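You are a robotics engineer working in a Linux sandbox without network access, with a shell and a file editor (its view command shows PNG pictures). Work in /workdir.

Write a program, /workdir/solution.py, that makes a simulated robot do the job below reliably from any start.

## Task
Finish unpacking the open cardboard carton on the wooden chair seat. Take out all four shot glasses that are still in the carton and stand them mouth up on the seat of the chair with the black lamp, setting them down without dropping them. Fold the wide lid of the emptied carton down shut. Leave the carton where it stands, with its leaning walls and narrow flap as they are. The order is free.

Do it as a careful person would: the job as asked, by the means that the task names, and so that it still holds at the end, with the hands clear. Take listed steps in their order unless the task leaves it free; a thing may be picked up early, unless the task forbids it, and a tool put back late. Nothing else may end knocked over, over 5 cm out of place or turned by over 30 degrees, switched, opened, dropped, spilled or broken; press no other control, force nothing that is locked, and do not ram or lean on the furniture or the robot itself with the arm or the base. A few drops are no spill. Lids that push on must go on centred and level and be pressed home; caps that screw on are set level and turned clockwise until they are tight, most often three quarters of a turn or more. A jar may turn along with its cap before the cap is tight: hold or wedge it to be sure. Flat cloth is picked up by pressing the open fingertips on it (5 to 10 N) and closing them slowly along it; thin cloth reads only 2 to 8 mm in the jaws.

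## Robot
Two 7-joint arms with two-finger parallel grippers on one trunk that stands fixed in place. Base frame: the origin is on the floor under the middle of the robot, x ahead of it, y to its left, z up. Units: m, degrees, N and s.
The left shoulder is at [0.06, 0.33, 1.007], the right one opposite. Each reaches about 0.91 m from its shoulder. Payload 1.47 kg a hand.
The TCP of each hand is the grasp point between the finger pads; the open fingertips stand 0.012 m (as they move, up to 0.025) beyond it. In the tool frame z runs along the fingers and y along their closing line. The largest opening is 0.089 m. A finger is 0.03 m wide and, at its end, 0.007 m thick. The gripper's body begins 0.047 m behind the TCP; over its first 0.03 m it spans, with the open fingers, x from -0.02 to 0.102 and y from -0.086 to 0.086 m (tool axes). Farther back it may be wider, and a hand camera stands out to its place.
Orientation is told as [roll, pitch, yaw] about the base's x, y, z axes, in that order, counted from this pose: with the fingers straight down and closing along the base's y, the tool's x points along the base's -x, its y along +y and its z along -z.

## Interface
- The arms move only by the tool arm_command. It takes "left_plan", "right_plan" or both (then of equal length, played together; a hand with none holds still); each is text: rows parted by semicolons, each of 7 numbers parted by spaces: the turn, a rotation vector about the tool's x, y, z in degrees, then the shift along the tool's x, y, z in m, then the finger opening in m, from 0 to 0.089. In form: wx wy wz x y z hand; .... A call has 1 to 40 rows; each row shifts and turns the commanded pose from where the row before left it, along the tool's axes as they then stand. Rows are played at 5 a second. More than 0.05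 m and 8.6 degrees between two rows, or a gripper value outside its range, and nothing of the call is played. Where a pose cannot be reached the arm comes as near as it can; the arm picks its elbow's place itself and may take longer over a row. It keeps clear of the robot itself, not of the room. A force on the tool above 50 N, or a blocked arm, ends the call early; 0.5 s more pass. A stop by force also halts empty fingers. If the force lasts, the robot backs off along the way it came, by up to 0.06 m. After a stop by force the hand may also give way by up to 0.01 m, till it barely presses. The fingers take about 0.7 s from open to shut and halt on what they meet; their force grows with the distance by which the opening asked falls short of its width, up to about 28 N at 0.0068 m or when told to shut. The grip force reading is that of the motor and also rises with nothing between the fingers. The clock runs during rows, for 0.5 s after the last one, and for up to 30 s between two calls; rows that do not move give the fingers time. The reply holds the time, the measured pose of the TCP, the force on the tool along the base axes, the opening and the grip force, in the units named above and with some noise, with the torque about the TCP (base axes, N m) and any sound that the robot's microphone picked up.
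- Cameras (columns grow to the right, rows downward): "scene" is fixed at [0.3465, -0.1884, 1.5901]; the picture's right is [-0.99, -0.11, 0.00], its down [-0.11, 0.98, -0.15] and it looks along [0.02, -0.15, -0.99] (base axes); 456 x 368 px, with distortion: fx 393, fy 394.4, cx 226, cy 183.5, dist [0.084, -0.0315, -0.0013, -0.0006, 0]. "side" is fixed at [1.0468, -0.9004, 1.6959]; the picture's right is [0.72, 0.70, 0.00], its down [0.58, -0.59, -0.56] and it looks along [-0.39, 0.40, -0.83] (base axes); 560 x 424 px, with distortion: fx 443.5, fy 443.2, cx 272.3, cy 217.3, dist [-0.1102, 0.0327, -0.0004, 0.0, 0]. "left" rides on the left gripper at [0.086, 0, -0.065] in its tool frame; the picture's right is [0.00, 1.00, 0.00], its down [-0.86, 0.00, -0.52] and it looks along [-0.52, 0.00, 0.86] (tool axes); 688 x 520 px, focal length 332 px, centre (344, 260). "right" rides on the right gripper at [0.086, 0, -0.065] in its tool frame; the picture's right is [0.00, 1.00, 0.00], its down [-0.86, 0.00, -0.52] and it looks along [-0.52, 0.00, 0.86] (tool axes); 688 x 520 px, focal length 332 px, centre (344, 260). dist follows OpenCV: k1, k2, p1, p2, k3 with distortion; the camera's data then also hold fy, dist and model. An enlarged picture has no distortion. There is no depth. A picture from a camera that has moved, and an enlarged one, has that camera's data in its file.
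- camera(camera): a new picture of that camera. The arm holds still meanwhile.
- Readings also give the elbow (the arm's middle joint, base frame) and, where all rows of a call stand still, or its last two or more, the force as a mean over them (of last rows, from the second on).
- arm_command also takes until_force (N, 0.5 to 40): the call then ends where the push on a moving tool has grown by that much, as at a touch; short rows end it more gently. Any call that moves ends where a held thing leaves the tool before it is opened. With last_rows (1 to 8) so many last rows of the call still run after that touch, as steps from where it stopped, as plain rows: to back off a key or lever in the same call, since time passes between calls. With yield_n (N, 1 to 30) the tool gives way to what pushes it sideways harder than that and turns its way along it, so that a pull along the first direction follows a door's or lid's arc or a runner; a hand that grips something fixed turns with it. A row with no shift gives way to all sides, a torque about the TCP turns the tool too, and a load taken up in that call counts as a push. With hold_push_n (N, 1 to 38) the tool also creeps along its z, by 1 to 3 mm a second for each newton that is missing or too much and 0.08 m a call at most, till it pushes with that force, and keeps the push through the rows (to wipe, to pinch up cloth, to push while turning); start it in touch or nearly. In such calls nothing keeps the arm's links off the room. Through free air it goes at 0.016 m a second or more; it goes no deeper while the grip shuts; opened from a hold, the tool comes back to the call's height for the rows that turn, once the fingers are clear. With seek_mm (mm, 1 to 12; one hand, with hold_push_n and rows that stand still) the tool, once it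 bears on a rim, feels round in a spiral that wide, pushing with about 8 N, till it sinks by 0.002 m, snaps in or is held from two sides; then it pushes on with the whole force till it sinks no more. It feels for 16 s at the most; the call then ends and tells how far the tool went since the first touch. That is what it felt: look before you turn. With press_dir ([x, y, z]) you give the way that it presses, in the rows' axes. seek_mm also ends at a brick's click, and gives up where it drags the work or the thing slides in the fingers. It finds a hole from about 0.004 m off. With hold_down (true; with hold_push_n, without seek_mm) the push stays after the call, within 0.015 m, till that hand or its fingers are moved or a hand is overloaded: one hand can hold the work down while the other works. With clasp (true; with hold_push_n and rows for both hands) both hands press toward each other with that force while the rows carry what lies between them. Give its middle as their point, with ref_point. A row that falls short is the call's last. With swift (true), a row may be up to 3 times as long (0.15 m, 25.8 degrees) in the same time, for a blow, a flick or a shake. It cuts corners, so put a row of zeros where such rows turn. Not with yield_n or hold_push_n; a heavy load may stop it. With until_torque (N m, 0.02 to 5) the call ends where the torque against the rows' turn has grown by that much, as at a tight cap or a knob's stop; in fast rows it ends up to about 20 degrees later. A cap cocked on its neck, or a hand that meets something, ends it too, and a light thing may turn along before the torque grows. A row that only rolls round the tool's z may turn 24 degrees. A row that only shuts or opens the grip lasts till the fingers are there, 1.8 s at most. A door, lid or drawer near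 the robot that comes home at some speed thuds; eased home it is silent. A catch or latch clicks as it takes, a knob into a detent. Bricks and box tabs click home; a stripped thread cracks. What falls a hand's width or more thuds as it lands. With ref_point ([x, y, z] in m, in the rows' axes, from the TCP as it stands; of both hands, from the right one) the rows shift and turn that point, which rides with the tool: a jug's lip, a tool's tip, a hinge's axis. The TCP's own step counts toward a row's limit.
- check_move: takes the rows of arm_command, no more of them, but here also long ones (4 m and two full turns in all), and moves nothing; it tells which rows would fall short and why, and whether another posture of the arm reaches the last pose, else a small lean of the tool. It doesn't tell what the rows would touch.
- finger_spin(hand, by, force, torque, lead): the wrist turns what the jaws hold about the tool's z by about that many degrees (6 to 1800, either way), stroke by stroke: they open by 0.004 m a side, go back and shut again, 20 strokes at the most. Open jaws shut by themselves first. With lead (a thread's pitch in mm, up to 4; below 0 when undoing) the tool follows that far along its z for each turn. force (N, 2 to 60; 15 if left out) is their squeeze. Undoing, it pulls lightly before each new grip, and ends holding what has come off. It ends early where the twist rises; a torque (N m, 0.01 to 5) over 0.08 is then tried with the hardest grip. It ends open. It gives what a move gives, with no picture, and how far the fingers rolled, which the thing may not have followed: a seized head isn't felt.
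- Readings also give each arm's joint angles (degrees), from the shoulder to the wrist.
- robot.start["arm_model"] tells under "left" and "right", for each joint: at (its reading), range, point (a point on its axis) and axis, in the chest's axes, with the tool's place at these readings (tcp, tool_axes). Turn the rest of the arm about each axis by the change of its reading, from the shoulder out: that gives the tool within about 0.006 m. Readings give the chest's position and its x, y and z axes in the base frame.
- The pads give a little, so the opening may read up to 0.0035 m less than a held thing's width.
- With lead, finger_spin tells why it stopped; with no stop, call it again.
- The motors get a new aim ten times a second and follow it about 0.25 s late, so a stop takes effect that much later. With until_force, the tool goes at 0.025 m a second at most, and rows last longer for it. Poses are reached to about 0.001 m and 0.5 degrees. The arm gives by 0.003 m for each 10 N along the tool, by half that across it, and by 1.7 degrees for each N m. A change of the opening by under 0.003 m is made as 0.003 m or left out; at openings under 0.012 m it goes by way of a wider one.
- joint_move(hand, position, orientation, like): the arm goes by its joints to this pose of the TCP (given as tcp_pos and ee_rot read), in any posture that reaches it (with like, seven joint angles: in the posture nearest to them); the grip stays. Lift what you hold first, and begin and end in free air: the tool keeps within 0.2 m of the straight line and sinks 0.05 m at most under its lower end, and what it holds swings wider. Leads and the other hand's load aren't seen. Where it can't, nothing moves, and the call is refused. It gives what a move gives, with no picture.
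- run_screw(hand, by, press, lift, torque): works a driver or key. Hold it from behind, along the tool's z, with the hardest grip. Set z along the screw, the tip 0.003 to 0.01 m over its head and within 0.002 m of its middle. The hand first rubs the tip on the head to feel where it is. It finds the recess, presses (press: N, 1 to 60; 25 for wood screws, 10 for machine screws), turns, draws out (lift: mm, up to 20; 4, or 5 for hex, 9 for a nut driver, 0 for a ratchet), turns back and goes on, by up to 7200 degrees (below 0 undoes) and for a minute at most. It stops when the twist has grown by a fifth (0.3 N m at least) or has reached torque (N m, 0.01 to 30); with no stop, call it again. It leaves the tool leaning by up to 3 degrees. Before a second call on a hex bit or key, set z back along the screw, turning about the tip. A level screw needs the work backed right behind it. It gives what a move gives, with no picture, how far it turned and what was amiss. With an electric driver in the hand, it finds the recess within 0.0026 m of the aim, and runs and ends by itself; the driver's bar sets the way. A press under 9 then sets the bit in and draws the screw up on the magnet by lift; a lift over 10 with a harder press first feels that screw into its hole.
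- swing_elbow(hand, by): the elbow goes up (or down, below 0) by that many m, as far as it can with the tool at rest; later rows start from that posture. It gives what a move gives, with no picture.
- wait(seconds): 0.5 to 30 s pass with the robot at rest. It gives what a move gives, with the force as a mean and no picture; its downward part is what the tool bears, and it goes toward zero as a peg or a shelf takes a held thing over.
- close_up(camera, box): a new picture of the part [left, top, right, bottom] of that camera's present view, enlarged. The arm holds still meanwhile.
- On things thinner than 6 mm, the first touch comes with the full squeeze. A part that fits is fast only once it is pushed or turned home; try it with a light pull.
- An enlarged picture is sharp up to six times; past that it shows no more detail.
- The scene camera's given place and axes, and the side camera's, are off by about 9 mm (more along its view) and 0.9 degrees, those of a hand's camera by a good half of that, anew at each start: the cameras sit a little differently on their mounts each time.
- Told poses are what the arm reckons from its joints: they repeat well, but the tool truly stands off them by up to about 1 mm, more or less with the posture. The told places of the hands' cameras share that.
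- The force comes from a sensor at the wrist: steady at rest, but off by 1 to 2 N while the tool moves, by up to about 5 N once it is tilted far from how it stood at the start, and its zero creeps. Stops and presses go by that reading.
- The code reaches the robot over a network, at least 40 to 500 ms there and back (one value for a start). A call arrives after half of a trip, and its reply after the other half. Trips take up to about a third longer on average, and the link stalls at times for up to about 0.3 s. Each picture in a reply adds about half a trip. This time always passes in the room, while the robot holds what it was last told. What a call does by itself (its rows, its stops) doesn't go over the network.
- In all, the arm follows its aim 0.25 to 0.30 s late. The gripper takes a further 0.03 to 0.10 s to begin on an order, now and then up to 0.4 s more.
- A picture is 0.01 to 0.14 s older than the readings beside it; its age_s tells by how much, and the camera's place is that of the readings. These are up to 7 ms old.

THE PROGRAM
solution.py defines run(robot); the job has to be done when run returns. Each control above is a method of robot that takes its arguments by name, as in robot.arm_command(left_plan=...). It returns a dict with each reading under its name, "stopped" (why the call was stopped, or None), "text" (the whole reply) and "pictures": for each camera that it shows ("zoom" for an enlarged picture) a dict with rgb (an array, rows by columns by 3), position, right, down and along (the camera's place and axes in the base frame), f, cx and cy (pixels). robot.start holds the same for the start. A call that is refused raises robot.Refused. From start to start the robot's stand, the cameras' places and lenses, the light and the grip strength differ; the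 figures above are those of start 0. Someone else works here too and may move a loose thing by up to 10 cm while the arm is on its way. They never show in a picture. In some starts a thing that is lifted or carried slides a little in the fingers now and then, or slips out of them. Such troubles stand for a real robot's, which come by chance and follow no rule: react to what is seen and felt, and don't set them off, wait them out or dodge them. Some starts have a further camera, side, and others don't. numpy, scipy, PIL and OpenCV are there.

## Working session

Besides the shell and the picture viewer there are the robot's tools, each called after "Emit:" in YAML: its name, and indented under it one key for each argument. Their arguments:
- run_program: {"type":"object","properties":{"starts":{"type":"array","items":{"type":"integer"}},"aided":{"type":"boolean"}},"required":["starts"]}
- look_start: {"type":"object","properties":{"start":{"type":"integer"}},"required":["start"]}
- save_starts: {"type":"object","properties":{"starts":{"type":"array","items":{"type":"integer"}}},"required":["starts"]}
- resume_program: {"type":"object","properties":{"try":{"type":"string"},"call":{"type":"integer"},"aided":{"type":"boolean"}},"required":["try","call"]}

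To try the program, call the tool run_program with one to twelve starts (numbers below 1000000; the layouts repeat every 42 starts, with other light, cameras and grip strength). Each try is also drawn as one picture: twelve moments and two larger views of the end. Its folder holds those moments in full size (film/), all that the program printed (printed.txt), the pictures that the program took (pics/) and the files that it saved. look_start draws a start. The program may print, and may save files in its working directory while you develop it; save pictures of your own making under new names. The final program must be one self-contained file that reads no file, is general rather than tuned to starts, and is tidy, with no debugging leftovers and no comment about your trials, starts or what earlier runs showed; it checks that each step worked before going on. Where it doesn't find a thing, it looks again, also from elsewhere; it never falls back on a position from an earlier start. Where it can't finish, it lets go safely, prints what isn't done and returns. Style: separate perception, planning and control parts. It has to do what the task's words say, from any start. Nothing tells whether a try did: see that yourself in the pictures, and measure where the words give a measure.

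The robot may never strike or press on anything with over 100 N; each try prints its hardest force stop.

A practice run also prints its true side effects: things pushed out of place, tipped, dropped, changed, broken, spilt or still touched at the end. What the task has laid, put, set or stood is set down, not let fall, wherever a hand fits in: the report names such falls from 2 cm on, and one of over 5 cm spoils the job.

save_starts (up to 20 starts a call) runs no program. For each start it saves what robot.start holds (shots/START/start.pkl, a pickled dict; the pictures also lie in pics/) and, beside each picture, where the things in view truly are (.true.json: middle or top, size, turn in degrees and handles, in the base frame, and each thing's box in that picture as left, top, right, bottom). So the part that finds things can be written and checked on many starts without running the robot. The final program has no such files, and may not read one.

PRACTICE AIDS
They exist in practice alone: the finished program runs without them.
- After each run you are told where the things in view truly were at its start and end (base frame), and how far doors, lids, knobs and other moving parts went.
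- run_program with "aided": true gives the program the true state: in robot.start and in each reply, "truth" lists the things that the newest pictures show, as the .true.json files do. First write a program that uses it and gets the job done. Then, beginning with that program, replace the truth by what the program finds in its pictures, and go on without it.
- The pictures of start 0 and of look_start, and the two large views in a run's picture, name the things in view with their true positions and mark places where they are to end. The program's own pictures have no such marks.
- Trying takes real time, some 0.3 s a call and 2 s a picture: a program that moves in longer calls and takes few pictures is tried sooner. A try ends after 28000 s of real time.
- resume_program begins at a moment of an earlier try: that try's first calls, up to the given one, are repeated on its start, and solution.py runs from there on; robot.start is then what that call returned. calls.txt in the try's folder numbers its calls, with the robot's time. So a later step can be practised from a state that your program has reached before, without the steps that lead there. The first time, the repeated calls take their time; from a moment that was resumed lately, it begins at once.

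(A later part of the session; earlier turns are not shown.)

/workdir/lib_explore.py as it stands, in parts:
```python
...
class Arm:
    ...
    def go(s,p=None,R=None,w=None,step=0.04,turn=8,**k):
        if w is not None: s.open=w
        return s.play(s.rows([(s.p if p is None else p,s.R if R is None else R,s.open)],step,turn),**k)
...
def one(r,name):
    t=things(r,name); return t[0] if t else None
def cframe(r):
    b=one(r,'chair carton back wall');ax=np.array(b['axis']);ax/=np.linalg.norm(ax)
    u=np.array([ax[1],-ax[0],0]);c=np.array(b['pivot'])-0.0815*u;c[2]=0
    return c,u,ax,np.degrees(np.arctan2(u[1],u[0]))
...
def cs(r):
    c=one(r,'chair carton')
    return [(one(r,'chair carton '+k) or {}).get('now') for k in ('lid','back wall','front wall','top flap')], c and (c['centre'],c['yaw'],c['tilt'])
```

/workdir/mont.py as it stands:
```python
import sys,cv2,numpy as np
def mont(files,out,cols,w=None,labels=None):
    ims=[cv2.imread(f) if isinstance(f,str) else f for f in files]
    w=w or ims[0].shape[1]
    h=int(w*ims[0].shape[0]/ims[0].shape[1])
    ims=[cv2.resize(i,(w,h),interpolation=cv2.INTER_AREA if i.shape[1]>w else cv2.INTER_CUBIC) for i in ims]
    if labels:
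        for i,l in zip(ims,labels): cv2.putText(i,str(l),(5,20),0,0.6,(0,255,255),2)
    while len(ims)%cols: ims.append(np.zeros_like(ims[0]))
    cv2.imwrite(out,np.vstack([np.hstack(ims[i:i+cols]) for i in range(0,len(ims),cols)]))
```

```bash
cd /workdir; python3 - <<'E'
import re
for s,n in ((0,100),(1,26)):
    L=open(f'runs/006_start{s}/printed.txt').read().split('\n')[:n]
    out=[]
    for l in L:
        l=re.sub(r' T \[[^\]]*\]','',l); l=re.sub(r'stop None','',l); l=re.sub(r'stop stopped.*','STOP',l)
        if l.startswith('      '): out[-1]+=' |'+l.strip()
        else: out.append(l)
    print('\n'.join(o.replace(', ',',') for o in out)); print()
E
```

```text
 t 4.4 [0.3494,0.4505,0.9008] [0.0,0.0,0.0] F [-0.4,0.0,-0.4] w 0.0888 g 0.1 q [28.8,-39.3,-48.8,151.5,-32.9,61.2,-175.4] 
 t 8.3 [0.3599,-0.2729,0.7504] [0.1,-0.2,88.6] F [-0.2,0.0,0.1] w 0.0304 g 0.0 q [-41.2,-0.1,52.0,162.4,1.1,17.7,101.2] 
 t 10.2 [0.3595,-0.2738,0.5995] [-0.1,0.4,89.3] F [0.0,0.4,-0.1] w 0.0304 g 0.2 q [19.4,42.6,-18.1,147.4,-54.4,-14.5,150.1] 
above t 11.5 [0.3721,-0.3491,0.5671] [0.0,-0.1,89.0] F [0.0,0.0,0.3] w 0.0256 g 0.0 q [8.1,51.4,-20.5,141.1,-57.2,-19.1,141.7]  |([0.389,-0.35,0.484],0) ([72.0,14.0,45.0,100.0],([0.39,-0.273,0.483],-91.0,0))
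in t 14.1 [0.3713,-0.3498,0.5184] [0.0,-0.2,88.5] F [-0.3,0.0,0.3] w 0.0256 g 0.0 q [11.4,63.1,-21.6,134.9,-51.3,-25.1,141.2]  |([0.389,-0.35,0.484],0) ([72.0,14.0,45.0,100.0],([0.39,-0.273,0.483],-91.0,0))
cage t 16.0 [0.372,-0.349,0.5184] [0.0,-0.1,88.5] F [-0.2,0.1,0.1] w 0.0144 g 0.1 q [11.4,63.0,-21.4,134.9,-51.2,-24.8,141.3]  |([0.388,-0.35,0.484],0) ([72.0,14.0,45.0,100.0],([0.39,-0.273,0.483],-91.0,0))
drag t 18.4 [0.3402,-0.3495,0.5178] [0.0,-0.1,88.5] F [-0.1,0.0,0.1] w 0.0144 g 0.1 q [17.3,66.1,-25.1,139.8,-46.5,-32.6,139.6]  |([0.359,-0.35,0.485],7) ([72.0,14.0,45.1,100.0],([0.39,-0.273,0.483],-91.0,0))
back t 19.6 [0.3453,-0.3491,0.5184] [0.0,-0.1,88.5] F [-0.5,0.0,-0.4] w 0.0256 g 0.1 q [16.4,65.4,-24.6,139.1,-47.2,-31.3,139.9]  |([0.362,-0.35,0.484],0) ([72.0,14.0,45.1,100.1],([0.39,-0.273,0.483],-91.0,0))
out t 21.0 [0.345,-0.3492,0.558] [0.0,-0.1,88.5] F [-0.1,-0.2,0.2] w 0.0256 g 0.1 q [15.1,56.0,-25.4,144.8,-51.1,-27.4,139.5]  |([0.362,-0.35,0.484],0) ([72.0,14.0,45.1,100.1],([0.39,-0.273,0.483],-91.0,0))
in t 24.7 [0.3617,-0.3496,0.5142] [0.1,-0.1,89.0] F [-0.1,0.4,0.5] w 0.0596 g 0.1 q [13.7,65.0,-23.1,135.7,-50.0,-27.8,140.9]  |([0.362,-0.35,0.484],0) ([72.0,14.0,45.1,100.1],([0.39,-0.273,0.483],-91.0,0))
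grip t 26.4 [0.3617,-0.3497,0.5145] [0.1,-0.1,89.0] F [-0.2,0.2,0.4] w 0.0452 g 27.7 q [13.7,64.9,-23.1,135.8,-50.0,-27.8,140.9]  |([0.362,-0.35,0.484],0) ([72.0,14.0,45.1,100.1],([0.39,-0.273,0.483],-91.0,0))
lift t 28.4 [0.3618,-0.3501,0.5994] [0.1,-0.1,89.0] F [0.0,0.2,-0.5] w 0.0452 g 27.7 q [6.6,43.7,-20.9,145.7,-63.5,-16.1,144.6]  |([0.362,-0.35,0.569],0) ([72.0,14.0,45.1,100.1],([0.39,-0.273,0.483],-91.0,0))
low t 32.3 [0.4448,-0.5446,0.5248] [0.0,-0.1,89.0] F [0.1,0.0,-0.4] w 0.0452 g 27.5 q [-46.0,61.1,8.8,114.2,-57.0,9.2,105.9]  |([0.445,-0.545,0.494],0) ([72.0,14.0,45.1,100.1],([0.39,-0.273,0.483],-91.0,0))
touch t 34.7 [0.444,-0.5449,0.5124] [0.1,-0.1,89.0] F [-0.3,0.3,0.3] w 0.0452 g 28.2 q [-45.1,63.3,7.8,112.5,-56.9,8.3,106.1] STOP |([0.444,-0.545,0.482],0) ([72.0,14.0,45.1,100.1],([0.39,-0.273,0.483],-91.0,0))
open t 36.0 [0.4439,-0.5449,0.5124] [0.1,-0.1,89.0] F [-0.1,0.2,0.2] w 0.0648 g 0.1 q [-45.1,63.3,7.8,112.5,-56.9,8.3,106.1]  |([0.444,-0.545,0.482],0) ([72.0,14.0,45.1,100.1],([0.39,-0.273,0.483],-91.0,0))
up t 37.3 [0.4434,-0.5453,0.5724] [0.1,-0.1,89.0] F [-0.3,0.2,0.4] w 0.0648 g 0.1 q [-49.3,52.7,12.6,120.6,-53.4,12.4,102.2]  |([0.444,-0.545,0.482],0) ([72.0,14.0,45.1,100.1],([0.39,-0.273,0.483],-91.0,0))
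above t 39.5 [0.3535,-0.298,0.5683] [0.1,0.0,89.0] F [0.0,0.4,0.2] w 0.026 g 0.1 q [20.2,51.4,-21.5,145.4,-49.7,-22.1,144.9]  |([0.336,-0.298,0.484],0) ([72.0,14.0,45.1,100.1],([0.39,-0.273,0.483],-91.0,0))
in t 42.3 [0.3538,-0.2984,0.5177] [0.1,-0.1,89.0] F [0.1,0.1,0.0] w 0.026 g 0.0 q [21.2,63.1,-20.1,138.8,-43.1,-26.9,142.6]  |([0.336,-0.298,0.484],0) ([72.0,14.0,45.1,100.1],([0.39,-0.273,0.483],-91.0,0))
cage t 43.4 [0.3526,-0.2983,0.5176] [0.1,-0.1,89.0] F [0.0,-0.1,0.0] w 0.0148 g 0.1 q [21.4,63.2,-20.2,139.0,-42.9,-27.1,142.5]  |([0.336,-0.298,0.484],0) ([72.0,14.0,45.1,100.1],([0.39,-0.273,0.483],-91.0,0))
drag t 45.7 [0.3848,-0.2991,0.5184] [0.1,-0.1,89.0] F [-0.2,0.0,0.2] w 0.0152 g 0.7 q [14.6,60.8,-16.2,134.1,-46.7,-19.7,142.5]  |([0.365,-0.298,0.486],9) ([72.0,14.0,45.2,100.1],([0.39,-0.273,0.483],-91.0,0))
back t 47.2 [0.3801,-0.2984,0.518] [0.1,-0.1,89.0] F [-0.1,0.1,0.2] w 0.026 g 0.0 q [15.7,61.1,-16.8,134.8,-45.8,-20.8,142.3]  |([0.361,-0.298,0.484],0) ([72.0,14.0,45.2,100.1],([0.39,-0.273,0.483],-91.0,0))
out t 48.5 [0.3797,-0.2987,0.5585] [0.1,-0.1,89.1] F [-0.3,0.2,0.5] w 0.026 g 0.0 q [13.1,51.8,-15.5,140.4,-48.3,-16.6,141.3]  |([0.361,-0.298,0.484],0) ([72.0,14.0,45.2,100.1],([0.39,-0.273,0.483],-91.0,0))
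in t 52.2 [0.3607,-0.2983,0.5141] [-0.1,-0.1,88.5] F [0.1,0.4,0.1] w 0.06 g 0.1 q [21.0,63.8,-20.3,137.1,-44.5,-26.4,144.6]  |([0.361,-0.298,0.484],0) ([72.0,14.0,45.2,100.1],([0.39,-0.273,0.483],-91.0,0))
grip t 53.8 [0.3605,-0.2985,0.5142] [-0.1,-0.1,88.5] F [-0.1,0.3,0.3] w 0.0452 g 28.0 q [21.0,63.7,-20.3,137.2,-44.5,-26.4,144.6]  |([0.361,-0.298,0.484],1) ([72.0,14.0,45.2,100.1],([0.39,-0.273,0.483],-91.0,0))
lift t 55.8 [0.3596,-0.2988,0.5992] [-0.1,0.0,88.5] F [0.0,0.2,-0.6] w 0.0452 g 28.1 q [14.5,42.6,-17.8,148.4,-51.7,-15.4,143.4]  |([0.36,-0.298,0.569],1) ([72.0,14.1,45.3,100.2],([0.39,-0.273,0.483],-91.0,0))
low t 59.8 [0.3643,-0.5438,0.5245] [-0.2,0.0,88.5] F [-0.4,0.0,-0.4] w 0.0452 g 27.9 q [-38.4,58.7,-7.3,123.8,-68.6,-6.8,117.9]  |([0.364,-0.543,0.494],1) ([72.0,14.1,45.3,100.2],([0.39,-0.273,0.483],-91.0,0))
touch t 62.2 [0.3643,-0.5431,0.5126] [-0.1,-0.1,88.5] F [0.0,0.0,0.3] w 0.0452 g 28.3 q [-36.7,61.3,-8.6,122.1,-67.9,-8.3,118.3] STOP |([0.364,-0.543,0.482],0) ([72.0,14.1,45.3,100.2],([0.39,-0.273,0.483],-91.0,0))
open t 63.5 [0.3643,-0.5431,0.5126] [-0.1,-0.1,88.5] F [-0.3,0.2,0.2] w 0.0648 g 0.1 q [-36.7,61.3,-8.6,122.1,-67.9,-8.3,118.3]  |([0.365,-0.543,0.482],0) ([72.0,14.1,45.3,100.2],([0.39,-0.273,0.483],-91.0,0))
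up t 64.8 [0.3636,-0.5432,0.5721] [-0.1,0.0,88.5] F [-0.4,0.2,0.0] w 0.0648 g 0.0 q [-46.2,48.6,0.3,131.3,-65.7,0.2,111.2]  |([0.365,-0.543,0.482],0) ([72.0,14.1,45.3,100.2],([0.39,-0.273,0.483],-91.0,0))
above t 67.2 [0.3744,-0.2464,0.5683] [0.0,0.0,88.8] F [0.0,-0.1,0.2] w 0.026 g 0.0 q [19.6,48.8,-12.0,142.4,-40.9,-13.8,142.9]  |([0.391,-0.247,0.484],0) ([72.0,14.1,45.3,100.2],([0.39,-0.273,0.483],-91.0,0))
in t 69.9 [0.3739,-0.2463,0.5177] [0.0,-0.1,88.9] F [0.0,0.1,0.3] w 0.026 g 0.0 q [23.5,60.7,-14.9,135.1,-41.9,-19.7,147.4]  |([0.391,-0.247,0.484],0) ([72.0,14.1,45.3,100.2],([0.39,-0.273,0.483],-91.0,0))
cage t 71.0 [0.3739,-0.2464,0.5179] [0.0,-0.1,88.9] F [-0.2,0.1,0.4] w 0.0148 g 0.0 q [23.5,60.6,-14.9,135.1,-41.9,-19.7,147.4]  |([0.391,-0.247,0.484],0) ([72.0,14.1,45.3,100.2],([0.39,-0.273,0.483],-91.0,0))
drag t 73.4 [0.3426,-0.2459,0.5176] [0.0,0.0,88.9] F [-0.5,0.8,0.1] w 0.0152 g 0.1 q [29.3,62.1,-17.2,140.0,-37.2,-25.7,146.5]  |([0.361,-0.246,0.485],3) ([72.0,14.1,45.3,100.2],([0.39,-0.273,0.483],-91.0,0))
back t 74.7 [0.3469,-0.245,0.5175] [0.0,-0.1,88.9] F [-0.1,0.2,-0.1] w 0.026 g 0.0 q [28.5,61.8,-16.8,139.4,-37.6,-24.9,146.4]  |([0.36,-0.246,0.484],0) ([72.0,14.1,45.3,100.2],([0.39,-0.273,0.483],-91.0,0))
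out t 76.0 [0.3469,-0.2457,0.558] [0.0,-0.1,88.9] F [0.4,0.0,0.3] w 0.026 g 0.0 q [26.8,52.4,-16.7,145.2,-39.7,-20.9,145.3]  |([0.36,-0.246,0.484],0) ([72.0,14.1,45.3,100.2],([0.39,-0.273,0.483],-91.0,0))
in t 79.4 [0.3604,-0.2463,0.514] [0.0,-0.1,88.9] F [0.0,0.3,0.4] w 0.06 g 0.0 q [25.1,61.6,-14.8,137.2,-36.8,-22.1,143.8]  |([0.36,-0.246,0.484],0) ([72.0,14.1,45.3,100.2],([0.39,-0.273,0.483],-91.0,0))
grip t 81.0 [0.3603,-0.2465,0.5142] [0.0,0.0,88.9] F [-0.3,0.1,0.6] w 0.0444 g 28.1 q [25.2,61.6,-14.8,137.3,-36.7,-22.2,143.8]  |([0.36,-0.246,0.484],0) ([72.0,14.1,45.4,100.2],([0.39,-0.273,0.483],-91.0,0))
lift t 83.0 [0.3595,-0.2462,0.5992] [0.0,0.0,88.9] F [0.1,0.1,-0.5] w 0.0444 g 27.6 q [19.8,41.3,-12.0,148.6,-40.5,-12.2,141.7]  |([0.359,-0.246,0.569],0) ([72.0,14.1,45.4,100.2],([0.39,-0.273,0.483],-91.0,0))
low t 86.8 [0.4458,-0.4663,0.5241] [-0.1,0.1,88.9] F [0.0,0.2,-0.5] w 0.0444 g 27.8 q [-28.5,59.1,0.4,120.4,-54.0,0.6,116.9]  |([0.446,-0.466,0.493],0) ([72.0,15.3,45.4,100.2],([0.39,-0.273,0.483],-91.0,0))
touch t 89.1 [0.4463,-0.4649,0.5122] [-0.1,0.1,88.8] F [-0.6,0.1,0.7] w 0.0444 g 27.7 q [-27.4,61.3,-0.5,118.8,-53.6,-0.5,117.2] STOP |([0.446,-0.465,0.482],0) ([72.0,15.3,45.4,100.2],([0.39,-0.273,0.483],-91.0,0))
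open t 90.4 [0.4463,-0.4649,0.5122] [-0.1,0.1,88.8] F [-0.1,-0.1,0.4] w 0.0652 g 0.1 q [-27.4,61.3,-0.4,118.8,-53.6,-0.4,117.2]  |([0.446,-0.465,0.482],0) ([72.0,15.3,45.4,100.2],([0.39,-0.273,0.483],-91.0,0))
up t 91.7 [0.4455,-0.4634,0.5721] [-0.1,0.1,88.9] F [-0.1,-0.1,0.2] w 0.0652 g 0.1 q [-32.3,49.9,4.8,127.1,-51.5,4.7,113.4]  |([0.446,-0.465,0.482],0) ([72.0,15.3,45.4,100.2],([0.39,-0.273,0.483],-91.0,0))
above t 94.1 [0.3572,-0.1959,0.5681] [-0.1,0.2,88.8] F [-0.2,0.6,0.4] w 0.026 g 0.0 q [28.1,48.1,-8.9,143.9,-28.9,-13.4,141.5]  |([0.339,-0.193,0.484],0) ([70.7,14.6,45.5,100.2],([0.392,-0.27,0.483],-89.0,0))
in t 96.8 [0.3555,-0.1954,0.5177] [-0.1,0.1,88.9] F [-0.3,0.6,0.4] w 0.026 g 0.1 q [29.7,59.4,-9.2,137.5,-25.5,-18.3,140.5]  |([0.339,-0.193,0.484],0) ([70.7,14.6,45.5,100.2],([0.392,-0.27,0.483],-89.0,0))
cage t 97.9 [0.3554,-0.1955,0.5179] [-0.1,0.1,88.8] F [-0.3,0.4,0.4] w 0.0152 g 0.0 q [29.7,59.4,-9.2,137.5,-25.5,-18.3,140.5]  |([0.34,-0.195,0.484],0) ([70.7,14.6,45.5,100.2],([0.392,-0.27,0.483],-89.0,0))
drag t 100.2 [0.3874,-0.1961,0.5181] [-0.1,0.1,88.8] F [-0.1,0.1,-0.1] w 0.0152 g 0.1 q [24.5,58.8,-6.9,132.8,-27.0,-12.9,138.5]  |([0.37,-0.196,0.484],1) ([70.7,14.7,45.6,100.3],([0.393,-0.271,0.483],-89.0,0))
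back t 101.5 [0.3833,-0.1963,0.5181] [-0.1,0.1,88.9] F [-0.1,0.2,-0.3] w 0.026 g 0.0 q [25.2,58.8,-7.2,133.5,-26.6,-13.6,138.5]  |([0.37,-0.196,0.484],1) ([70.7,14.7,45.6,100.3],([0.393,-0.271,0.483],-89.0,0))
out t 102.8 [0.3827,-0.196,0.5579] [-0.1,0.1,88.9] F [-0.8,0.1,0.1] w 0.026 g 0.1 q [23.8,50.3,-6.2,139.0,-26.9,-10.2,137.5]  |([0.37,-0.196,0.484],1) ([70.7,14.7,45.6,100.3],([0.393,-0.271,0.483],-89.0,0))
in t 106.6 [0.37,-0.1953,0.514] [-0.1,0.1,88.9] F [-0.2,0.2,0.1] w 0.06 g 0.0 q [27.1,59.8,-7.5,135.1,-23.5,-16.0,137.1]  |([0.37,-0.196,0.484],1) ([70.7,14.7,45.6,100.3],([0.393,-0.271,0.483],-89.0,0))
grip t 108.4 [0.3699,-0.1955,0.5142] [-0.1,0.1,88.9] F [-0.4,-0.1,0.1] w 0.0444 g 28.0 q [27.1,59.7,-7.5,135.2,-23.5,-16.0,137.1]  |([0.37,-0.196,0.484],1) ([70.7,14.7,45.6,100.3],([0.393,-0.271,0.483],-89.0,0))
lift t 110.3 [0.3696,-0.1954,0.5989] [0.2,0.1,88.8] F [-0.3,0.2,-0.7] w 0.0444 g 28.2 q [22.8,40.8,-4.3,145.9,-24.3,-7.0,134.8]  |([0.37,-0.196,0.569],1) ([70.7,14.7,45.6,100.3],([0.393,-0.271,0.483],-89.0,0))
low t 114.3 [0.3658,-0.4631,0.5234] [0.2,0.0,88.8] F [0.2,0.4,-0.8] w 0.0444 g 27.5 q [-16.8,58.9,-13.4,134.4,-43.0,-16.8,109.1] 

 t 2.7 [0.3496,0.45,0.9] [0.1,-0.4,0.0] F [-0.1,-0.3,-0.1] w 0.0888 g 0.1 q [-138.9,50.7,121.9,150.4,-44.7,69.3,-165.5] 
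 t 5.7 [0.4092,-0.0751,0.7923] [0.0,-0.2,82.6] F [0.0,-0.1,0.1] w 0.03 g 0.0 q [137.5,-89.7,-85.2,129.6,-86.7,93.3,-175.4] 
 t 6.5 [0.4089,-0.075,0.7924] [0.0,-0.2,82.6] F [-0.5,0.1,0.3] w 0.03 g 0.1 q [138.3,-96.4,-82.6,129.6,-90.3,99.6,-175.2] 
above t 7.8 [0.4084,-0.0738,0.7892] [-0.5,0.1,83.1] F [-0.3,0.0,0.4] w 0.0259 g 0.0 q [138.6,-96.1,-83.1,129.7,-90.9,99.3,-175.3]  |([0.448,-0.043,0.484],0) ([72.0,14.0,45.0,100.0],([0.469,0.012,0.483],-46.0,0))
in t 8.9 [0.4136,-0.0751,0.779] [-0.2,0.4,82.2] F [-0.1,-0.4,-0.1] w 0.0259 g 0.0 q [137.9,-86.1,-88.5,128.8,-86.1,89.1,-175.5]  |([0.448,-0.043,0.484],0) ([72.0,14.0,45.0,100.0],([0.469,0.012,0.483],-46.0,0))
cage t 9.9 [0.4136,-0.0751,0.779] [-0.2,0.4,82.3] F [-0.3,-0.3,0.2] w 0.0149 g 0.1 q [137.9,-86.1,-88.5,128.8,-86.1,89.1,-175.5]  |([0.448,-0.043,0.484],0) ([72.0,14.0,45.0,100.0],([0.469,0.012,0.483],-46.0,0))
drag t 12.9 [0.4241,-0.0785,0.7534] [-0.1,0.4,80.8] F [0.1,0.3,0.0] w 0.0149 g 0.1 q [138.2,-82.8,-93.9,127.4,-86.6,82.9,-175.6]  |([0.448,-0.043,0.484],0) ([72.0,14.0,45.0,100.0],([0.469,0.012,0.483],-46.0,0))
back t 22.1 [0.4457,-0.082,0.6963] [-0.8,0.1,78.8] F [-0.5,0.3,0.6] w 0.0259 g 0.1 q [141.5,-79.0,-104.9,123.4,-89.6,71.8,-175.3]  |([0.448,-0.043,0.484],0) ([72.0,14.0,45.0,100.0],([0.469,0.012,0.483],-46.0,0))
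out t 23.0 [0.447,-0.0826,0.7109] [-0.8,0.1,78.8] F [0.3,0.3,-0.1] w 0.0259 g 0.0 q [140.9,-77.9,-103.1,123.8,-87.8,72.7,-175.8]  |([0.448,-0.043,0.484],0) ([72.0,14.0,45.0,100.0],([0.469,0.012,0.483],-46.0,0))
in t 25.4 [0.4531,-0.0783,0.6931] [-0.8,0.1,78.3] F [-0.1,0.5,0.5] w 0.06 g 0.1 q [142.4,-80.9,-104.5,121.5,-90.5,73.1,-175.4]  |([0.448,-0.043,0.484],0) ([72.0,14.0,45.0,100.0],([0.469,0.012,0.483],-46.0,0))
grip t 26.8 [0.4535,-0.0787,0.6931] [-1.2,0.3,78.4] F [0.2,0.2,0.1] w 0.0 g 23.1 q [142.4,-80.7,-104.6,121.6,-90.8,73.1,-175.3]  |([0.448,-0.043,0.484],0) ([72.0,14.0,45.0,100.0],([0.469,0.012,0.483],-46.0,0))
lift t 27.8 [0.4552,-0.0797,0.7079] [-1.4,0.1,77.9] F [0.7,-0.3,0.3] w 0.0 g 23.2 q [142.1,-77.9,-103.7,122.2,-88.2,72.3,-175.1]  |([0.448,-0.043,0.484],0) ([72.0,14.0,45.0,100.0],([0.469,0.012,0.483],-46.0,0))
low t 29.4 [0.4565,-0.0804,0.7076] [-1.3,0.1,77.9] F [0.3,0.2,-0.2] w 0.0 g 22.4 q [141.5,-80.5,-102.4,121.9,-89.8,74.8,-175.3]  |([0.448,-0.043,0.484],0) ([72.0,14.0,45.0,100.0],([0.469,0.012,0.483],-46.0,0))
touch t 56.9 [0.629,-0.1955,0.7545] [-10.1,-4.9,56.6] F [-0.3,0.1,0.0] w 0.0 g 22.8 q [135.9,-73.3,-104.4,105.0,-87.9,67.7,-175.6]  |([0.522,-0.043,0.484],0) ([72.0,14.0,45.0,100.0],([0.469,0.012,0.483],-46.0,0))
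open t 58.5 [0.6298,-0.1959,0.7545] [-10.1,-4.9,56.6] F [-0.4,-0.2,0.2] w 0.0653 g 0.0 q [136.0,-73.3,-104.4,104.9,-87.8,67.7,-175.7] 
```

```bash
cd /workdir; python3 - <<'E'
import pickle,numpy as np
np.set_printoptions(suppress=True,linewidth=200)
for s in range(30):
    st=pickle.load(open(f'shots/{s}/start.pkl','rb'))
    print(s,'L',np.round(st['left_joint angles']),np.round(st['left_elbow'],2),'R',np.round(st['right_joint angles']),np.round(st['right_elbow'],2),np.round(st['pictures']['scene']['position'],2),np.round(st['pictures']['scene']['along'],2),st['pictures']['scene']['rgb'].shape[:2],round(st['pictures']['scene']['f']), st['pictures']['right']['rgb'].shape[:2],st['pictures']['right']['f'],'dist' in st['pictures']['right'])
E
python3 -c "
from mont import mont
mont([f'shots/{s}/pics/000_side.png' for s in range(12)],'view/a.png',4,480,range(12))
"
```

```text
0 L [  39.   37.    6.   79.   -4.   64. -135.] [0.23 0.19 1.21] R [-65. -12.  44. 152.  14.  38. 147.] [ 0.08 -0.29  1.3 ] [ 0.35 -0.19  1.59] [ 0.02 -0.15 -0.99] (368, 456) 393 (520, 688) 331.8 False
1 L [ -31.   25.   40.  114.  -21.   49. -159.] [0.21 0.38 1.26] R [  62.  -24.  -36.  155.  -19.   47. -138.] [ 0.05 -0.41  1.29] [0.71 0.23 1.57] [-0.19 -0.32 -0.93] (368, 456) 410 (520, 688) 331.8 False
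2 L [ -23.   22.   36.  108.  -16.   55. -160.] [0.21 0.36 1.26] R [ -34.   22.   59.  123.  -26.   48. -138.] [ 0.2  -0.37  1.27] [0.37 0.02 1.6 ] [ 0.1  0.  -1. ] (368, 456) 322 (520, 688) 331.8 False
3 L [  36.   34.    7.   85.   -4.   62. -136.] [0.22 0.2  1.22] R [ 20.   5. -41. 149.   7.  28. 152.] [ 0.13 -0.34  1.3 ] [ 0.7  -0.36  1.58] [-0.29 -0.02 -0.96] (368, 456) 465 (520, 688) 331.8 False
4 L [ -32.   22.   41.  113.  -18.   51. -161.] [0.2  0.38 1.26] R [ -59.   34.   72.  129.  -45.   48. -138.] [ 0.19 -0.46  1.24] [ 0.52 -0.22  1.6 ] [ 0.01  0.24 -0.97] (368, 456) 387 (520, 688) 331.8 False
5 L [ -25.   22.   36.  108.  -16.   55. -162.] [0.21 0.36 1.26] R [ -17.   40.   41.  101.  -33.   52. -141.] [ 0.28 -0.36  1.2 ] [ 0.49 -0.14  1.61] [ 0.    0.18 -0.98] (368, 456) 388 (520, 688) 331.8 False
6 L [  17.   43.   22.   84.  -18.   56. -136.] [0.28 0.24 1.19] R [-15.   0.  -6. 140.   0.  39. 158.] [ 0.11 -0.35  1.3 ] [ 0.52 -0.33  1.62] [-0.21  0.01 -0.98] (368, 456) 493 (520, 688) 331.8 False
7 L [ -34.   27.   49.  129.  -35.   37. -140.] [0.22 0.39 1.25] R [ -54.   40.   64.  123.  -49.   49. -138.] [ 0.22 -0.47  1.22] [0.74 0.23 1.57] [-0.19 -0.26 -0.95] (368, 456) 426 (520, 688) 331.8 False
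8 L [ -28.   29.   39.  111.  -24.   48. -155.] [0.23 0.38 1.24] R [ -41.   34.   64.  113.  -38.   57. -139.] [ 0.23 -0.42  1.24] [ 0.52 -0.08  1.62] [-0.03  0.08 -1.  ] (368, 456) 450 (520, 688) 331.8 False
9 L [  33.   33.   10.   87.   -6.   61. -136.] [0.23 0.21 1.23] R [-61. -17.  56. 163.  29.  30. 148.] [ 0.07 -0.26  1.3 ] [ 0.76 -0.31  1.55] [-0.36 -0.08 -0.93] (368, 456) 426 (520, 688) 331.8 False
10 L [ -16.   25.   28.  111.  -15.   48. -160.] [0.23 0.35 1.25] R [  62.  -15.  -38.  159.  -17.   34. -142.] [ 0.07 -0.38  1.3 ] [ 0.44 -0.26  1.59] [ 0.09  0.28 -0.96] (368, 456) 387 (520, 688) 331.8 False
11 L [ -24.   30.   39.  108.  -24.   50. -153.] [0.24 0.38 1.24] R [  47.  -10.  -15.  148.   -4.   42. -145.] [ 0.07 -0.34  1.3 ] [0.72 0.16 1.59] [-0.2  -0.17 -0.96] (368, 456) 433 (520, 688) 331.8 False
12 L [  38.   36.    6.   81.   -4.   63. -135.] [0.22 0.19 1.21] R [-61.  -7.  37. 148.   7.  38. 150.] [ 0.09 -0.32  1.3 ] [ 0.69 -0.61  1.56] [-0.24  0.22 -0.94] (368, 456) 300 (520, 688) 331.8 False
13 L [ -22.   28.   40.  103.  -21.   57. -154.] [0.23 0.36 1.25] R [  39.   -7.   -5.  147.   -1.   40. -146.] [ 0.08 -0.32  1.3 ] [0.81 0.14 1.58] [-0.25 -0.17 -0.95] (368, 456) 404 (520, 688) 331.8 False
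14 L [  46.  -24.  -20.  156.  -11.   47. -145.] [0.02 0.4  1.29] R [  49.  -11.  -15.  145.   -4.   46. -144.] [ 0.07 -0.34  1.3 ] [0.79 0.25 1.92] [-0.19 -0.2  -0.96] (368, 456) 493 (520, 688) 331.8 False
15 L [  32.   32.   10.   87.   -6.   61. -137.] [0.23 0.22 1.23] R [  1.   3. -25. 151.   3.  26. 154.] [ 0.12 -0.35  1.3 ] [ 0.66 -0.41  1.59] [-0.34  0.08 -0.94] (368, 456) 493 (520, 688) 331.8 False
16 L [  44.   -6.  -16.  156.   -4.   30. -148.] [0.08 0.33 1.3 ] R [ -58.   38.   66.  126.  -49.   48. -140.] [ 0.21 -0.47  1.22] [ 0.67 -0.4   1.92] [-0.09  0.28 -0.96] (368, 456) 493 (520, 688) 331.8 False
17 L [ -31.   22.   44.  112.  -19.   53. -158.] [0.2  0.37 1.26] R [ -44.   26.   62.  133.  -36.   40. -135.] [ 0.2  -0.4   1.26] [ 0.91 -0.16  1.54] [-0.3   0.22 -0.93] (368, 456) 316 (520, 688) 331.8 False
18 L [  23.   30.   16.   99.  -10.   52. -136.] [0.23 0.24 1.24] R [-30.  -4.   4. 152.   0.  31. 154.] [ 0.09 -0.34  1.3 ] [ 0.26 -0.13  1.57] [ 0.12 -0.18 -0.98] (368, 456) 350 (520, 688) 331.8 False
19 L [ -10.   24.   30.  112.  -16.   48. -152.] [0.22 0.33 1.26] R [ -58.   30.   67.  137.  -46.   40. -136.] [ 0.19 -0.45  1.25] [0.26 0.03 1.56] [ 0.23 -0.04 -0.97] (368, 456) 348 (520, 688) 331.8 False
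20 L [ -15.   19.   27.  110.  -10.   54. -163.] [0.2  0.34 1.27] R [ -13.   22.   36.  111.  -17.   52. -148.] [ 0.21 -0.33  1.26] [0.82 0.18 1.56] [-0.28 -0.19 -0.94] (368, 456) 393 (520, 688) 331.8 False
21 L [ -24.   18.   37.  114.  -14.   52. -160.] [0.19 0.35 1.27] R [ -60.   36.   72.  111.  -39.   62. -152.] [ 0.2  -0.47  1.23] [ 0.24 -0.16  1.55] [ 0.25  0.15 -0.96] (368, 456) 493 (520, 688) 331.8 False
22 L [ -17.   20.   28.  109.  -11.   54. -163.] [0.2  0.35 1.27] R [ -32.   41.   48.  107.  -39.   50. -144.] [ 0.27 -0.41  1.21] [0.17 0.07 1.54] [ 0.29  0.05 -0.96] (368, 456) 334 (520, 688) 331.8 False
23 L [ -20.   30.   39.  102.  -23.   56. -152.] [0.24 0.36 1.24] R [ -55.   19.   64.  143.  -34.   32. -144.] [ 0.17 -0.4   1.28] [0.92 0.05 1.56] [-0.33 -0.04 -0.94] (368, 456) 305 (520, 688) 331.8 False
24 L [ -26.   25.   41.  106.  -20.   56. -156.] [0.22 0.37 1.26] R [ -22.   43.   46.   94.  -35.   59. -144.] [ 0.28 -0.38  1.2 ] [0.62 0.04 1.62] [-0.12 -0.05 -0.99] (368, 456) 350 (520, 688) 331.8 False
25 L [ -24.   29.   40.  107.  -23.   53. -154.] [0.23 0.37 1.24] R [ -26.   32.   44.  115.  -31.   46. -144.] [ 0.24 -0.38  1.24] [ 0.52 -0.22  1.6 ] [ 0.01  0.23 -0.97] (368, 456) 387 (520, 688) 331.8 False
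26 L [ 48.  16. -49. 119.  15.  51. 170.] [0.16 0.27 1.28] R [ -33.   36.   49.  115.  -38.   46. -142.] [ 0.25 -0.41  1.22] [ 0.53 -0.16  1.61] [-0.04  0.17 -0.98] (368, 456) 415 (520, 688) 331.8 False
27 L [ -17.   21.   32.  108.  -14.   55. -159.] [0.21 0.35 1.26] R [ -66.   32.   80.  140.  -47.   44. -130.] [ 0.17 -0.46  1.25] [0.53 0.07 1.61] [-0.02 -0.09 -1.  ] (368, 456) 383 (520, 688) 331.8 False
28 L [ 46.  21. -52. 117.  21.  52. 163.] [0.18 0.26 1.27] R [ -50.   37.   65.  124.  -47.   49. -135.] [ 0.22 -0.45  1.23] [ 0.4  -0.03  1.96] [ 0.06  0.02 -1.  ] (368, 456) 493 (520, 688) 331.8 False
29 L [ 59.  32. -61. 116.  36.  52. 159.] [0.19 0.2  1.24] R [ -50.   37.   68.  114.  -41.   58. -143.] [ 0.22 -0.45  1.23] [ 0.94 -0.04  1.54] [-0.37  0.06 -0.93] (368, 456) 294 (520, 688) 331.8 False
```

View /workdir/view/a.png

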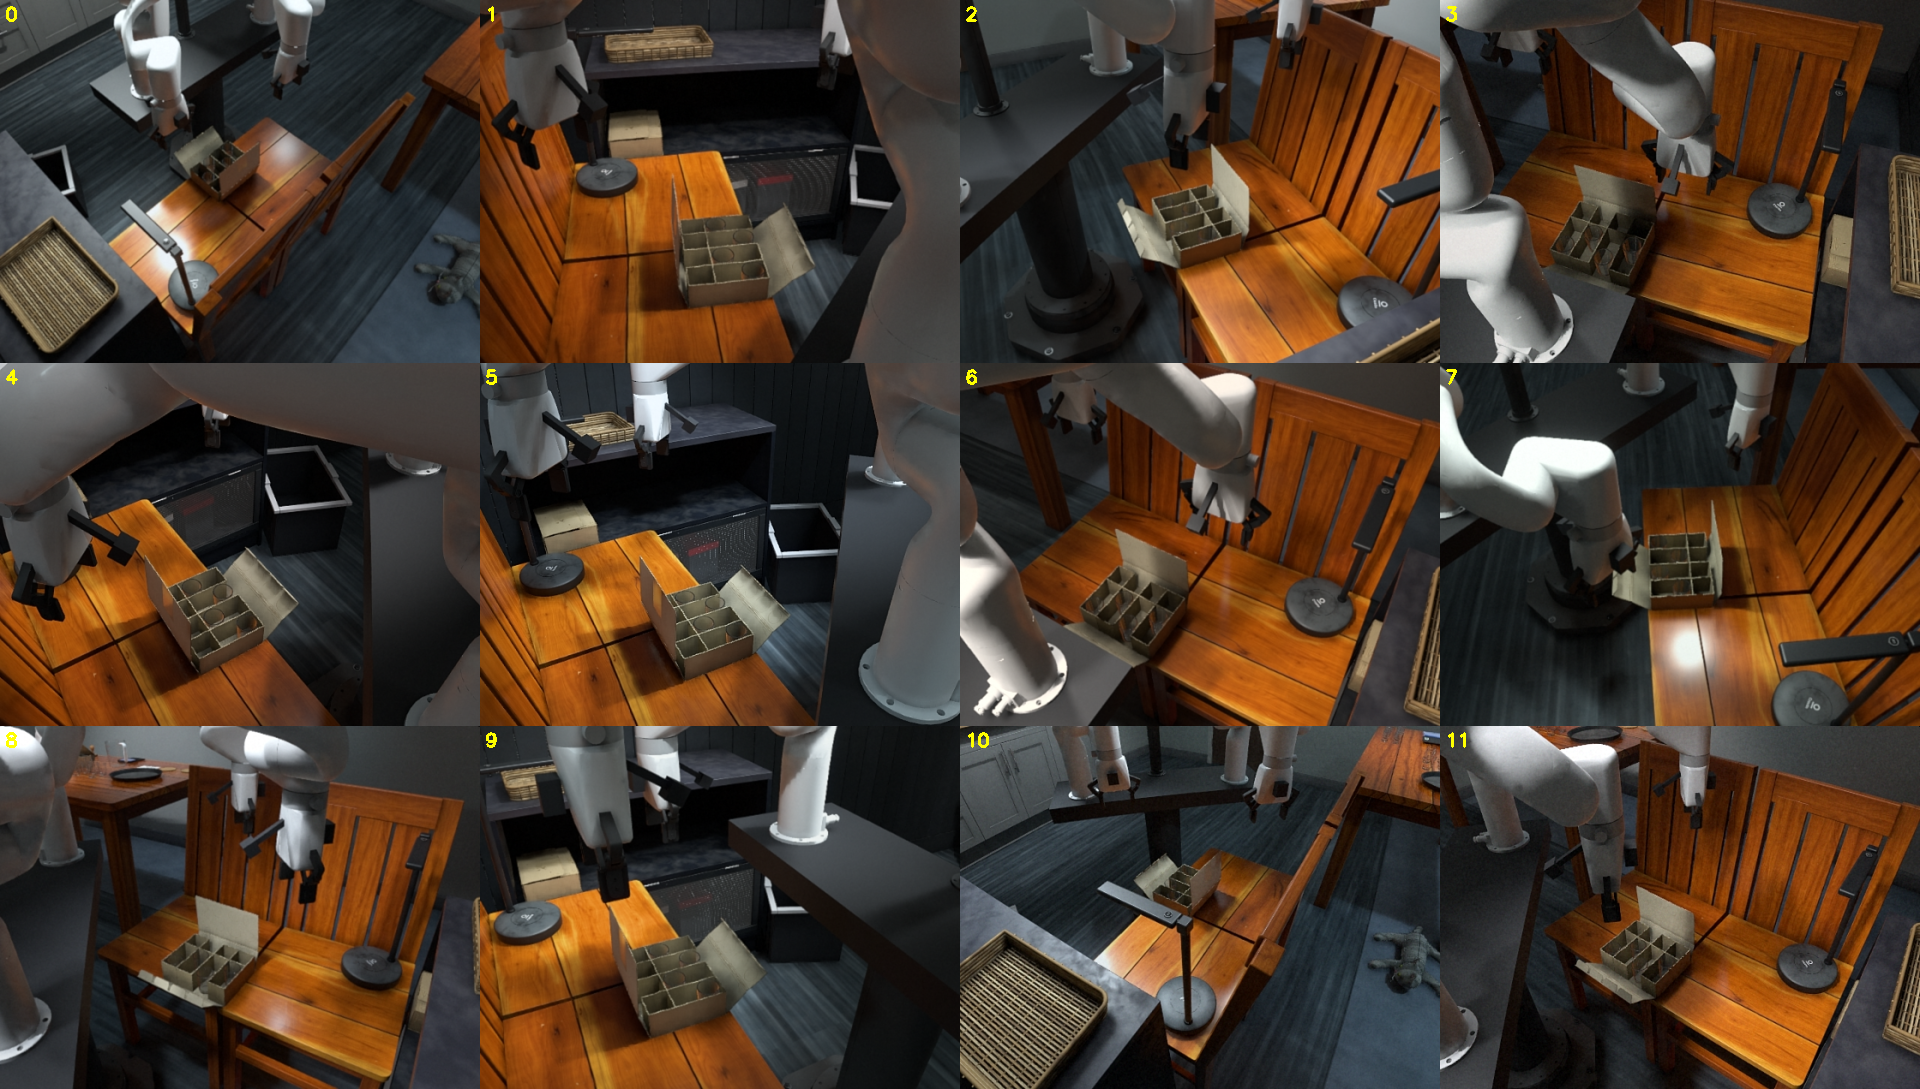

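```bash
cd /workdir; cat lib_explore.py > solution.py; cat >> solution.py <<'E'
def run(robot):
    a=Arm(robot,'right');a.open=0.0
    c,u,v,yaw=cframe(robot.start)
    lid=one(robot.start,'chair carton lid');print(lid)
    H=np.array(lid['pivot']);th0=lid['now']+one(robot.start,'chair carton back wall')['now']
    def st(tag):
        l=a.last;print(tag,l['right_tcp_pos'],l['right_ft_force'],l['stopped'],cs(a.last))
    def tip(th,r=0.112):
        t=np.radians(th);d=-np.cos(t)*u+np.sin(t)*Z;n=np.sin(t)*u+np.cos(t)*Z
        return H+r*d+0.001*n+0.007*u+0.024*Z
    p=tip(th0+8)
    a.go(p+0.05*Z);a.go(p,step=0.01);st('behind')
    for th in np.arange(th0+4,11,-4):
        a.go(tip(th),step=0.004);st('%.0f'%th)
    robot.camera(camera='right')
    a.go(a.p+0.05*Z,step=0.01);st('up')
    a.last=robot.wait(seconds=5);st('wait')
    robot.camera(camera='right')
    a.last=robot.wait(seconds=20);st('wait')
E
```

```text
(no output)
```

Emit:
resume_program:
  try: "006_start0"
  call: 65
  aided: true

```text
start 0: the program ran to its end; ended at 178 s after 27 calls; force stops 0; side effects: none; picture: runs/007_start0/film.png
truly, at the start (base frame, m): shot glass middle [0.339, -0.195, 0.484], turned 93.0 degrees; right chair seat top [0.51, -0.585, 0.45], turned -90.0 degrees; shot glass middle [0.389, -0.35, 0.484], turned -132.0 degrees; shot glass middle [0.391, -0.247, 0.484], turned 102.0 degrees; shot glass middle [0.336, -0.298, 0.484], turned 94.0 degrees; chair carton lid middle [0.484, -0.275, 0.581], turned to 72.0 degrees (shut 0.0, open 100.0); lamp head middle [0.579, -0.719, 0.862], turned to -0.1 degrees (shut -20.0, open 70.0); lamp button middle [0.651, -0.719, 0.869], slid to -0.0 (shut 0.0, open 0.002); chair carton slotted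 tuck middle [0.224, -0.27, 0.537], turned to 0.0 degrees (shut 0.0, open 80.0); chair carton top flap middle [0.24, -0.27, 0.514], turned to 100.0 degrees (shut 0.0, open 100.0); chair carton middle [0.39, -0.273, 0.483], turned -91.0 degrees; chair carton back wall middle [0.48, -0.275, 0.485], turned to 14.0 degrees (shut 0.0, open 90.0); chair carton front wall middle [0.285, -0.271, 0.475], turned to 45.0 degrees (shut 0.0, open 90.0); left wooden chair middle [0.578, -0.124, 0.467], turned -90.0 degrees
truly, at the end (base frame, m): shot glass middle [0.366, -0.464, 0.482], turned 102.0 degrees; right chair seat top [0.51, -0.585, 0.45], turned -90.0 degrees; shot glass middle [0.444, -0.545, 0.482], turned -126.0 degrees; shot glass middle [0.446, -0.465, 0.482], turned 107.0 degrees; shot glass middle [0.365, -0.543, 0.482], turned 94.0 degrees; chair carton lid middle [0.43, -0.27, 0.533], turned to -0.0 degrees (shut 0.0, open 100.0); chair carton middle [0.393, -0.271, 0.483], turned -89.0 degrees; chair carton back wall middle [0.483, -0.27, 0.485], turned to 13.6 degrees (shut 0.0, open 90.0); chair carton front wall middle [0.288, -0.272, 0.475], turned to 46.1 degrees (shut 0.0, open 90.0); chair carton top flap middle [0.242, -0.273, 0.512], turned to 100.6 degrees (shut 0.0, open 100.0); chair carton slotted tuck middle [0.226, -0.273, 0.535], turned to 0.0 degrees (shut 0.0, open 80.0); left wooden chair middle [0.578, -0.124, 0.467], turned -90.0 degrees; right wooden chair middle [0.58, -0.576, 0.467], turned -90.0 degrees
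truly, parts that move: chair carton lid turns from 0 (shut) to 100 (open) degrees: 72 at the start, -0 to 72 on the way, -0 at the end; lamp head turns from -20 (shut) to 70 (open) degrees: -0.1 at the start, -0.1 to -0.1 on the way, -0.1 at the end; lamp button slides from 0 (shut) to 2 (open) mm: -0 at the start, -0 to -0 on the way, -0 at the end; chair carton slotted tuck turns from 0 (shut) to 80 (open) degrees: 0 at the start, 0 to 0 on the way, 0 at the end; chair carton top flap turns from 0 (shut) to 100 (open) degrees: 100 at the start, 100 to 100.6 on the way, 100.6 at the end; chair carton back wall turns from 0 (shut) to 90 (open) degrees: 14 at the start, 13.6 to 15.3 on the way, 13.6 at the end; chair carton front wall turns from 0 (shut) to 90 (open) degrees: 45 at the start, 45 to 46.1 on the way, 46.1 at the end; shelf carton top flap turns from 0 (shut) to 100 (open) degrees: -0 at the start, -0 to -0 on the way, -0 at the end
 0.6544] [0.3, 0.4, -0.1] None ([68.4, 14.6, 45.7, 100.3], ([0.393, -0.271, 0.483], -89.0, 0))
81 [0.4834, -0.2693, 0.6531] [0.4, 0.2, 0.3] None ([64.5, 14.6, 45.7, 100.3], ([0.393, -0.271, 0.483], -89.0, 0))
77 [0.4753, -0.271, 0.6508] [0.2, 0.3, -0.1] None ([60.5, 14.6, 45.7, 100.3], ([0.393, -0.271, 0.483], -89.0, 0))
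73 [0.4683, -0.2697, 0.6497] [-0.2, 0.2, 0.3] None ([57.2, 14.6, 45.7, 100.4], ([0.393, -0.271, 0.483], -89.0, 0))
69 [0.4604, -0.2703, 0.648] [0.2, 0.4, 0.5] None ([53.6, 14.5, 45.7, 100.4], ([0.393, -0.271, 0.483], -89.0, 0))
65 [0.4534, -0.2705, 0.6444] [-0.2, 0.1, 0.4] None ([49.9, 14.5, 45.8, 100.4], ([0.393, -0.271, 0.483], -89.0, 0))
61 [0.4459, -0.2703, 0.6406] [0.1, 0.2, -0.1] None ([46.0, 14.5, 45.8, 100.4], ([0.393, -0.271, 0.483], -89.0, 0))
57 [0.4399, -0.2706, 0.637] [0.1, -0.1, 0.4] None ([42.7, 14.4, 45.8, 100.4], ([0.393, -0.271, 0.483], -89.0, 0))
53 [0.4324, -0.2706, 0.6325] [0.4, -0.2, 0.0] None ([38.6, 14.4, 45.9, 100.4], ([0.393, -0.271, 0.483], -89.0, 0))
49 [0.4269, -0.2704, 0.6279] [0.0, 0.1, 0.0] None ([35.2, 14.4, 45.9, 100.4], ([0.393, -0.271, 0.483], -89.0, 0))
45 [0.4209, -0.2712, 0.6219] [0.1, 0.3, 0.0] None ([31.3, 14.4, 45.9, 100.5], ([0.393, -0.271, 0.483], -89.0, 0))
41 [0.4165, -0.2708, 0.6166] [0.1, 0.0, 0.0] None ([27.7, 14.3, 45.9, 100.5], ([0.393, -0.271, 0.483], -89.0, 0))
37 [0.4106, -0.2704, 0.6109] [0.2, -0.2, -0.2] None ([23.6, 14.3, 45.9, 100.5], ([0.393, -0.271, 0.483], -89.0, 0))
33 [0.406, -0.2711, 0.605] [-0.1, 0.4, 0.0] None ([19.9, 14.3, 46.0, 100.5], ([0.393, -0.271, 0.483], -89.0, 0))
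29 [0.4016, -0.2707, 0.5977] [-0.3, 0.3, 0.2] None ([15.4, 14.3, 46.0, 100.5], ([0.393, -0.271, 0.483], -89.0, 0))
25 [0.3979, -0.2711, 0.5913] [0.0, 0.3, 0.0] None ([11.6, 14.2, 46.0, 100.5], ([0.393, -0.271, 0.483], -89.0, 0))
21 [0.3948, -0.2707, 0.5828] [-0.8, 0.2, -0.2] None ([6.9, 14.2, 46.1, 100.5], ([0.393, -0.271, 0.483], -89.0, 0))
17 [0.3925, -0.2714, 0.5766] [0.1, 0.2, 0.3] None ([3.4, 14.2, 46.1, 100.6], ([0.393, -0.271, 0.483], -89.0, 0))
13 [0.3909, -0.2713, 0.569] [0.0, -0.1, -0.2] None ([-0.0, 13.6, 46.1, 100.6], ([0.393, -0.271, 0.483], -89.0, 0))
up [0.3906, -0.271, 0.6191] [-0.3, 0.2, -0.2] None ([-0.0, 13.6, 46.1, 100.6], ([0.393, -0.271, 0.483], -89.0, 0))
wait [0.3909, -0.2711, 0.6193] [0.1, 0.3, 0.2] None ([-0.0, 13.6, 46.1, 100.6], ([0.393, -0.271, 0.483], -89.0, 0))
wait [0.3909, -0.2711, 0.6193] [0.0, 0.3, 0.0] None ([-0.0, 13.6, 46.1, 100.6], ([0.393, -0.271, 0.483], -89.0, 0))
```

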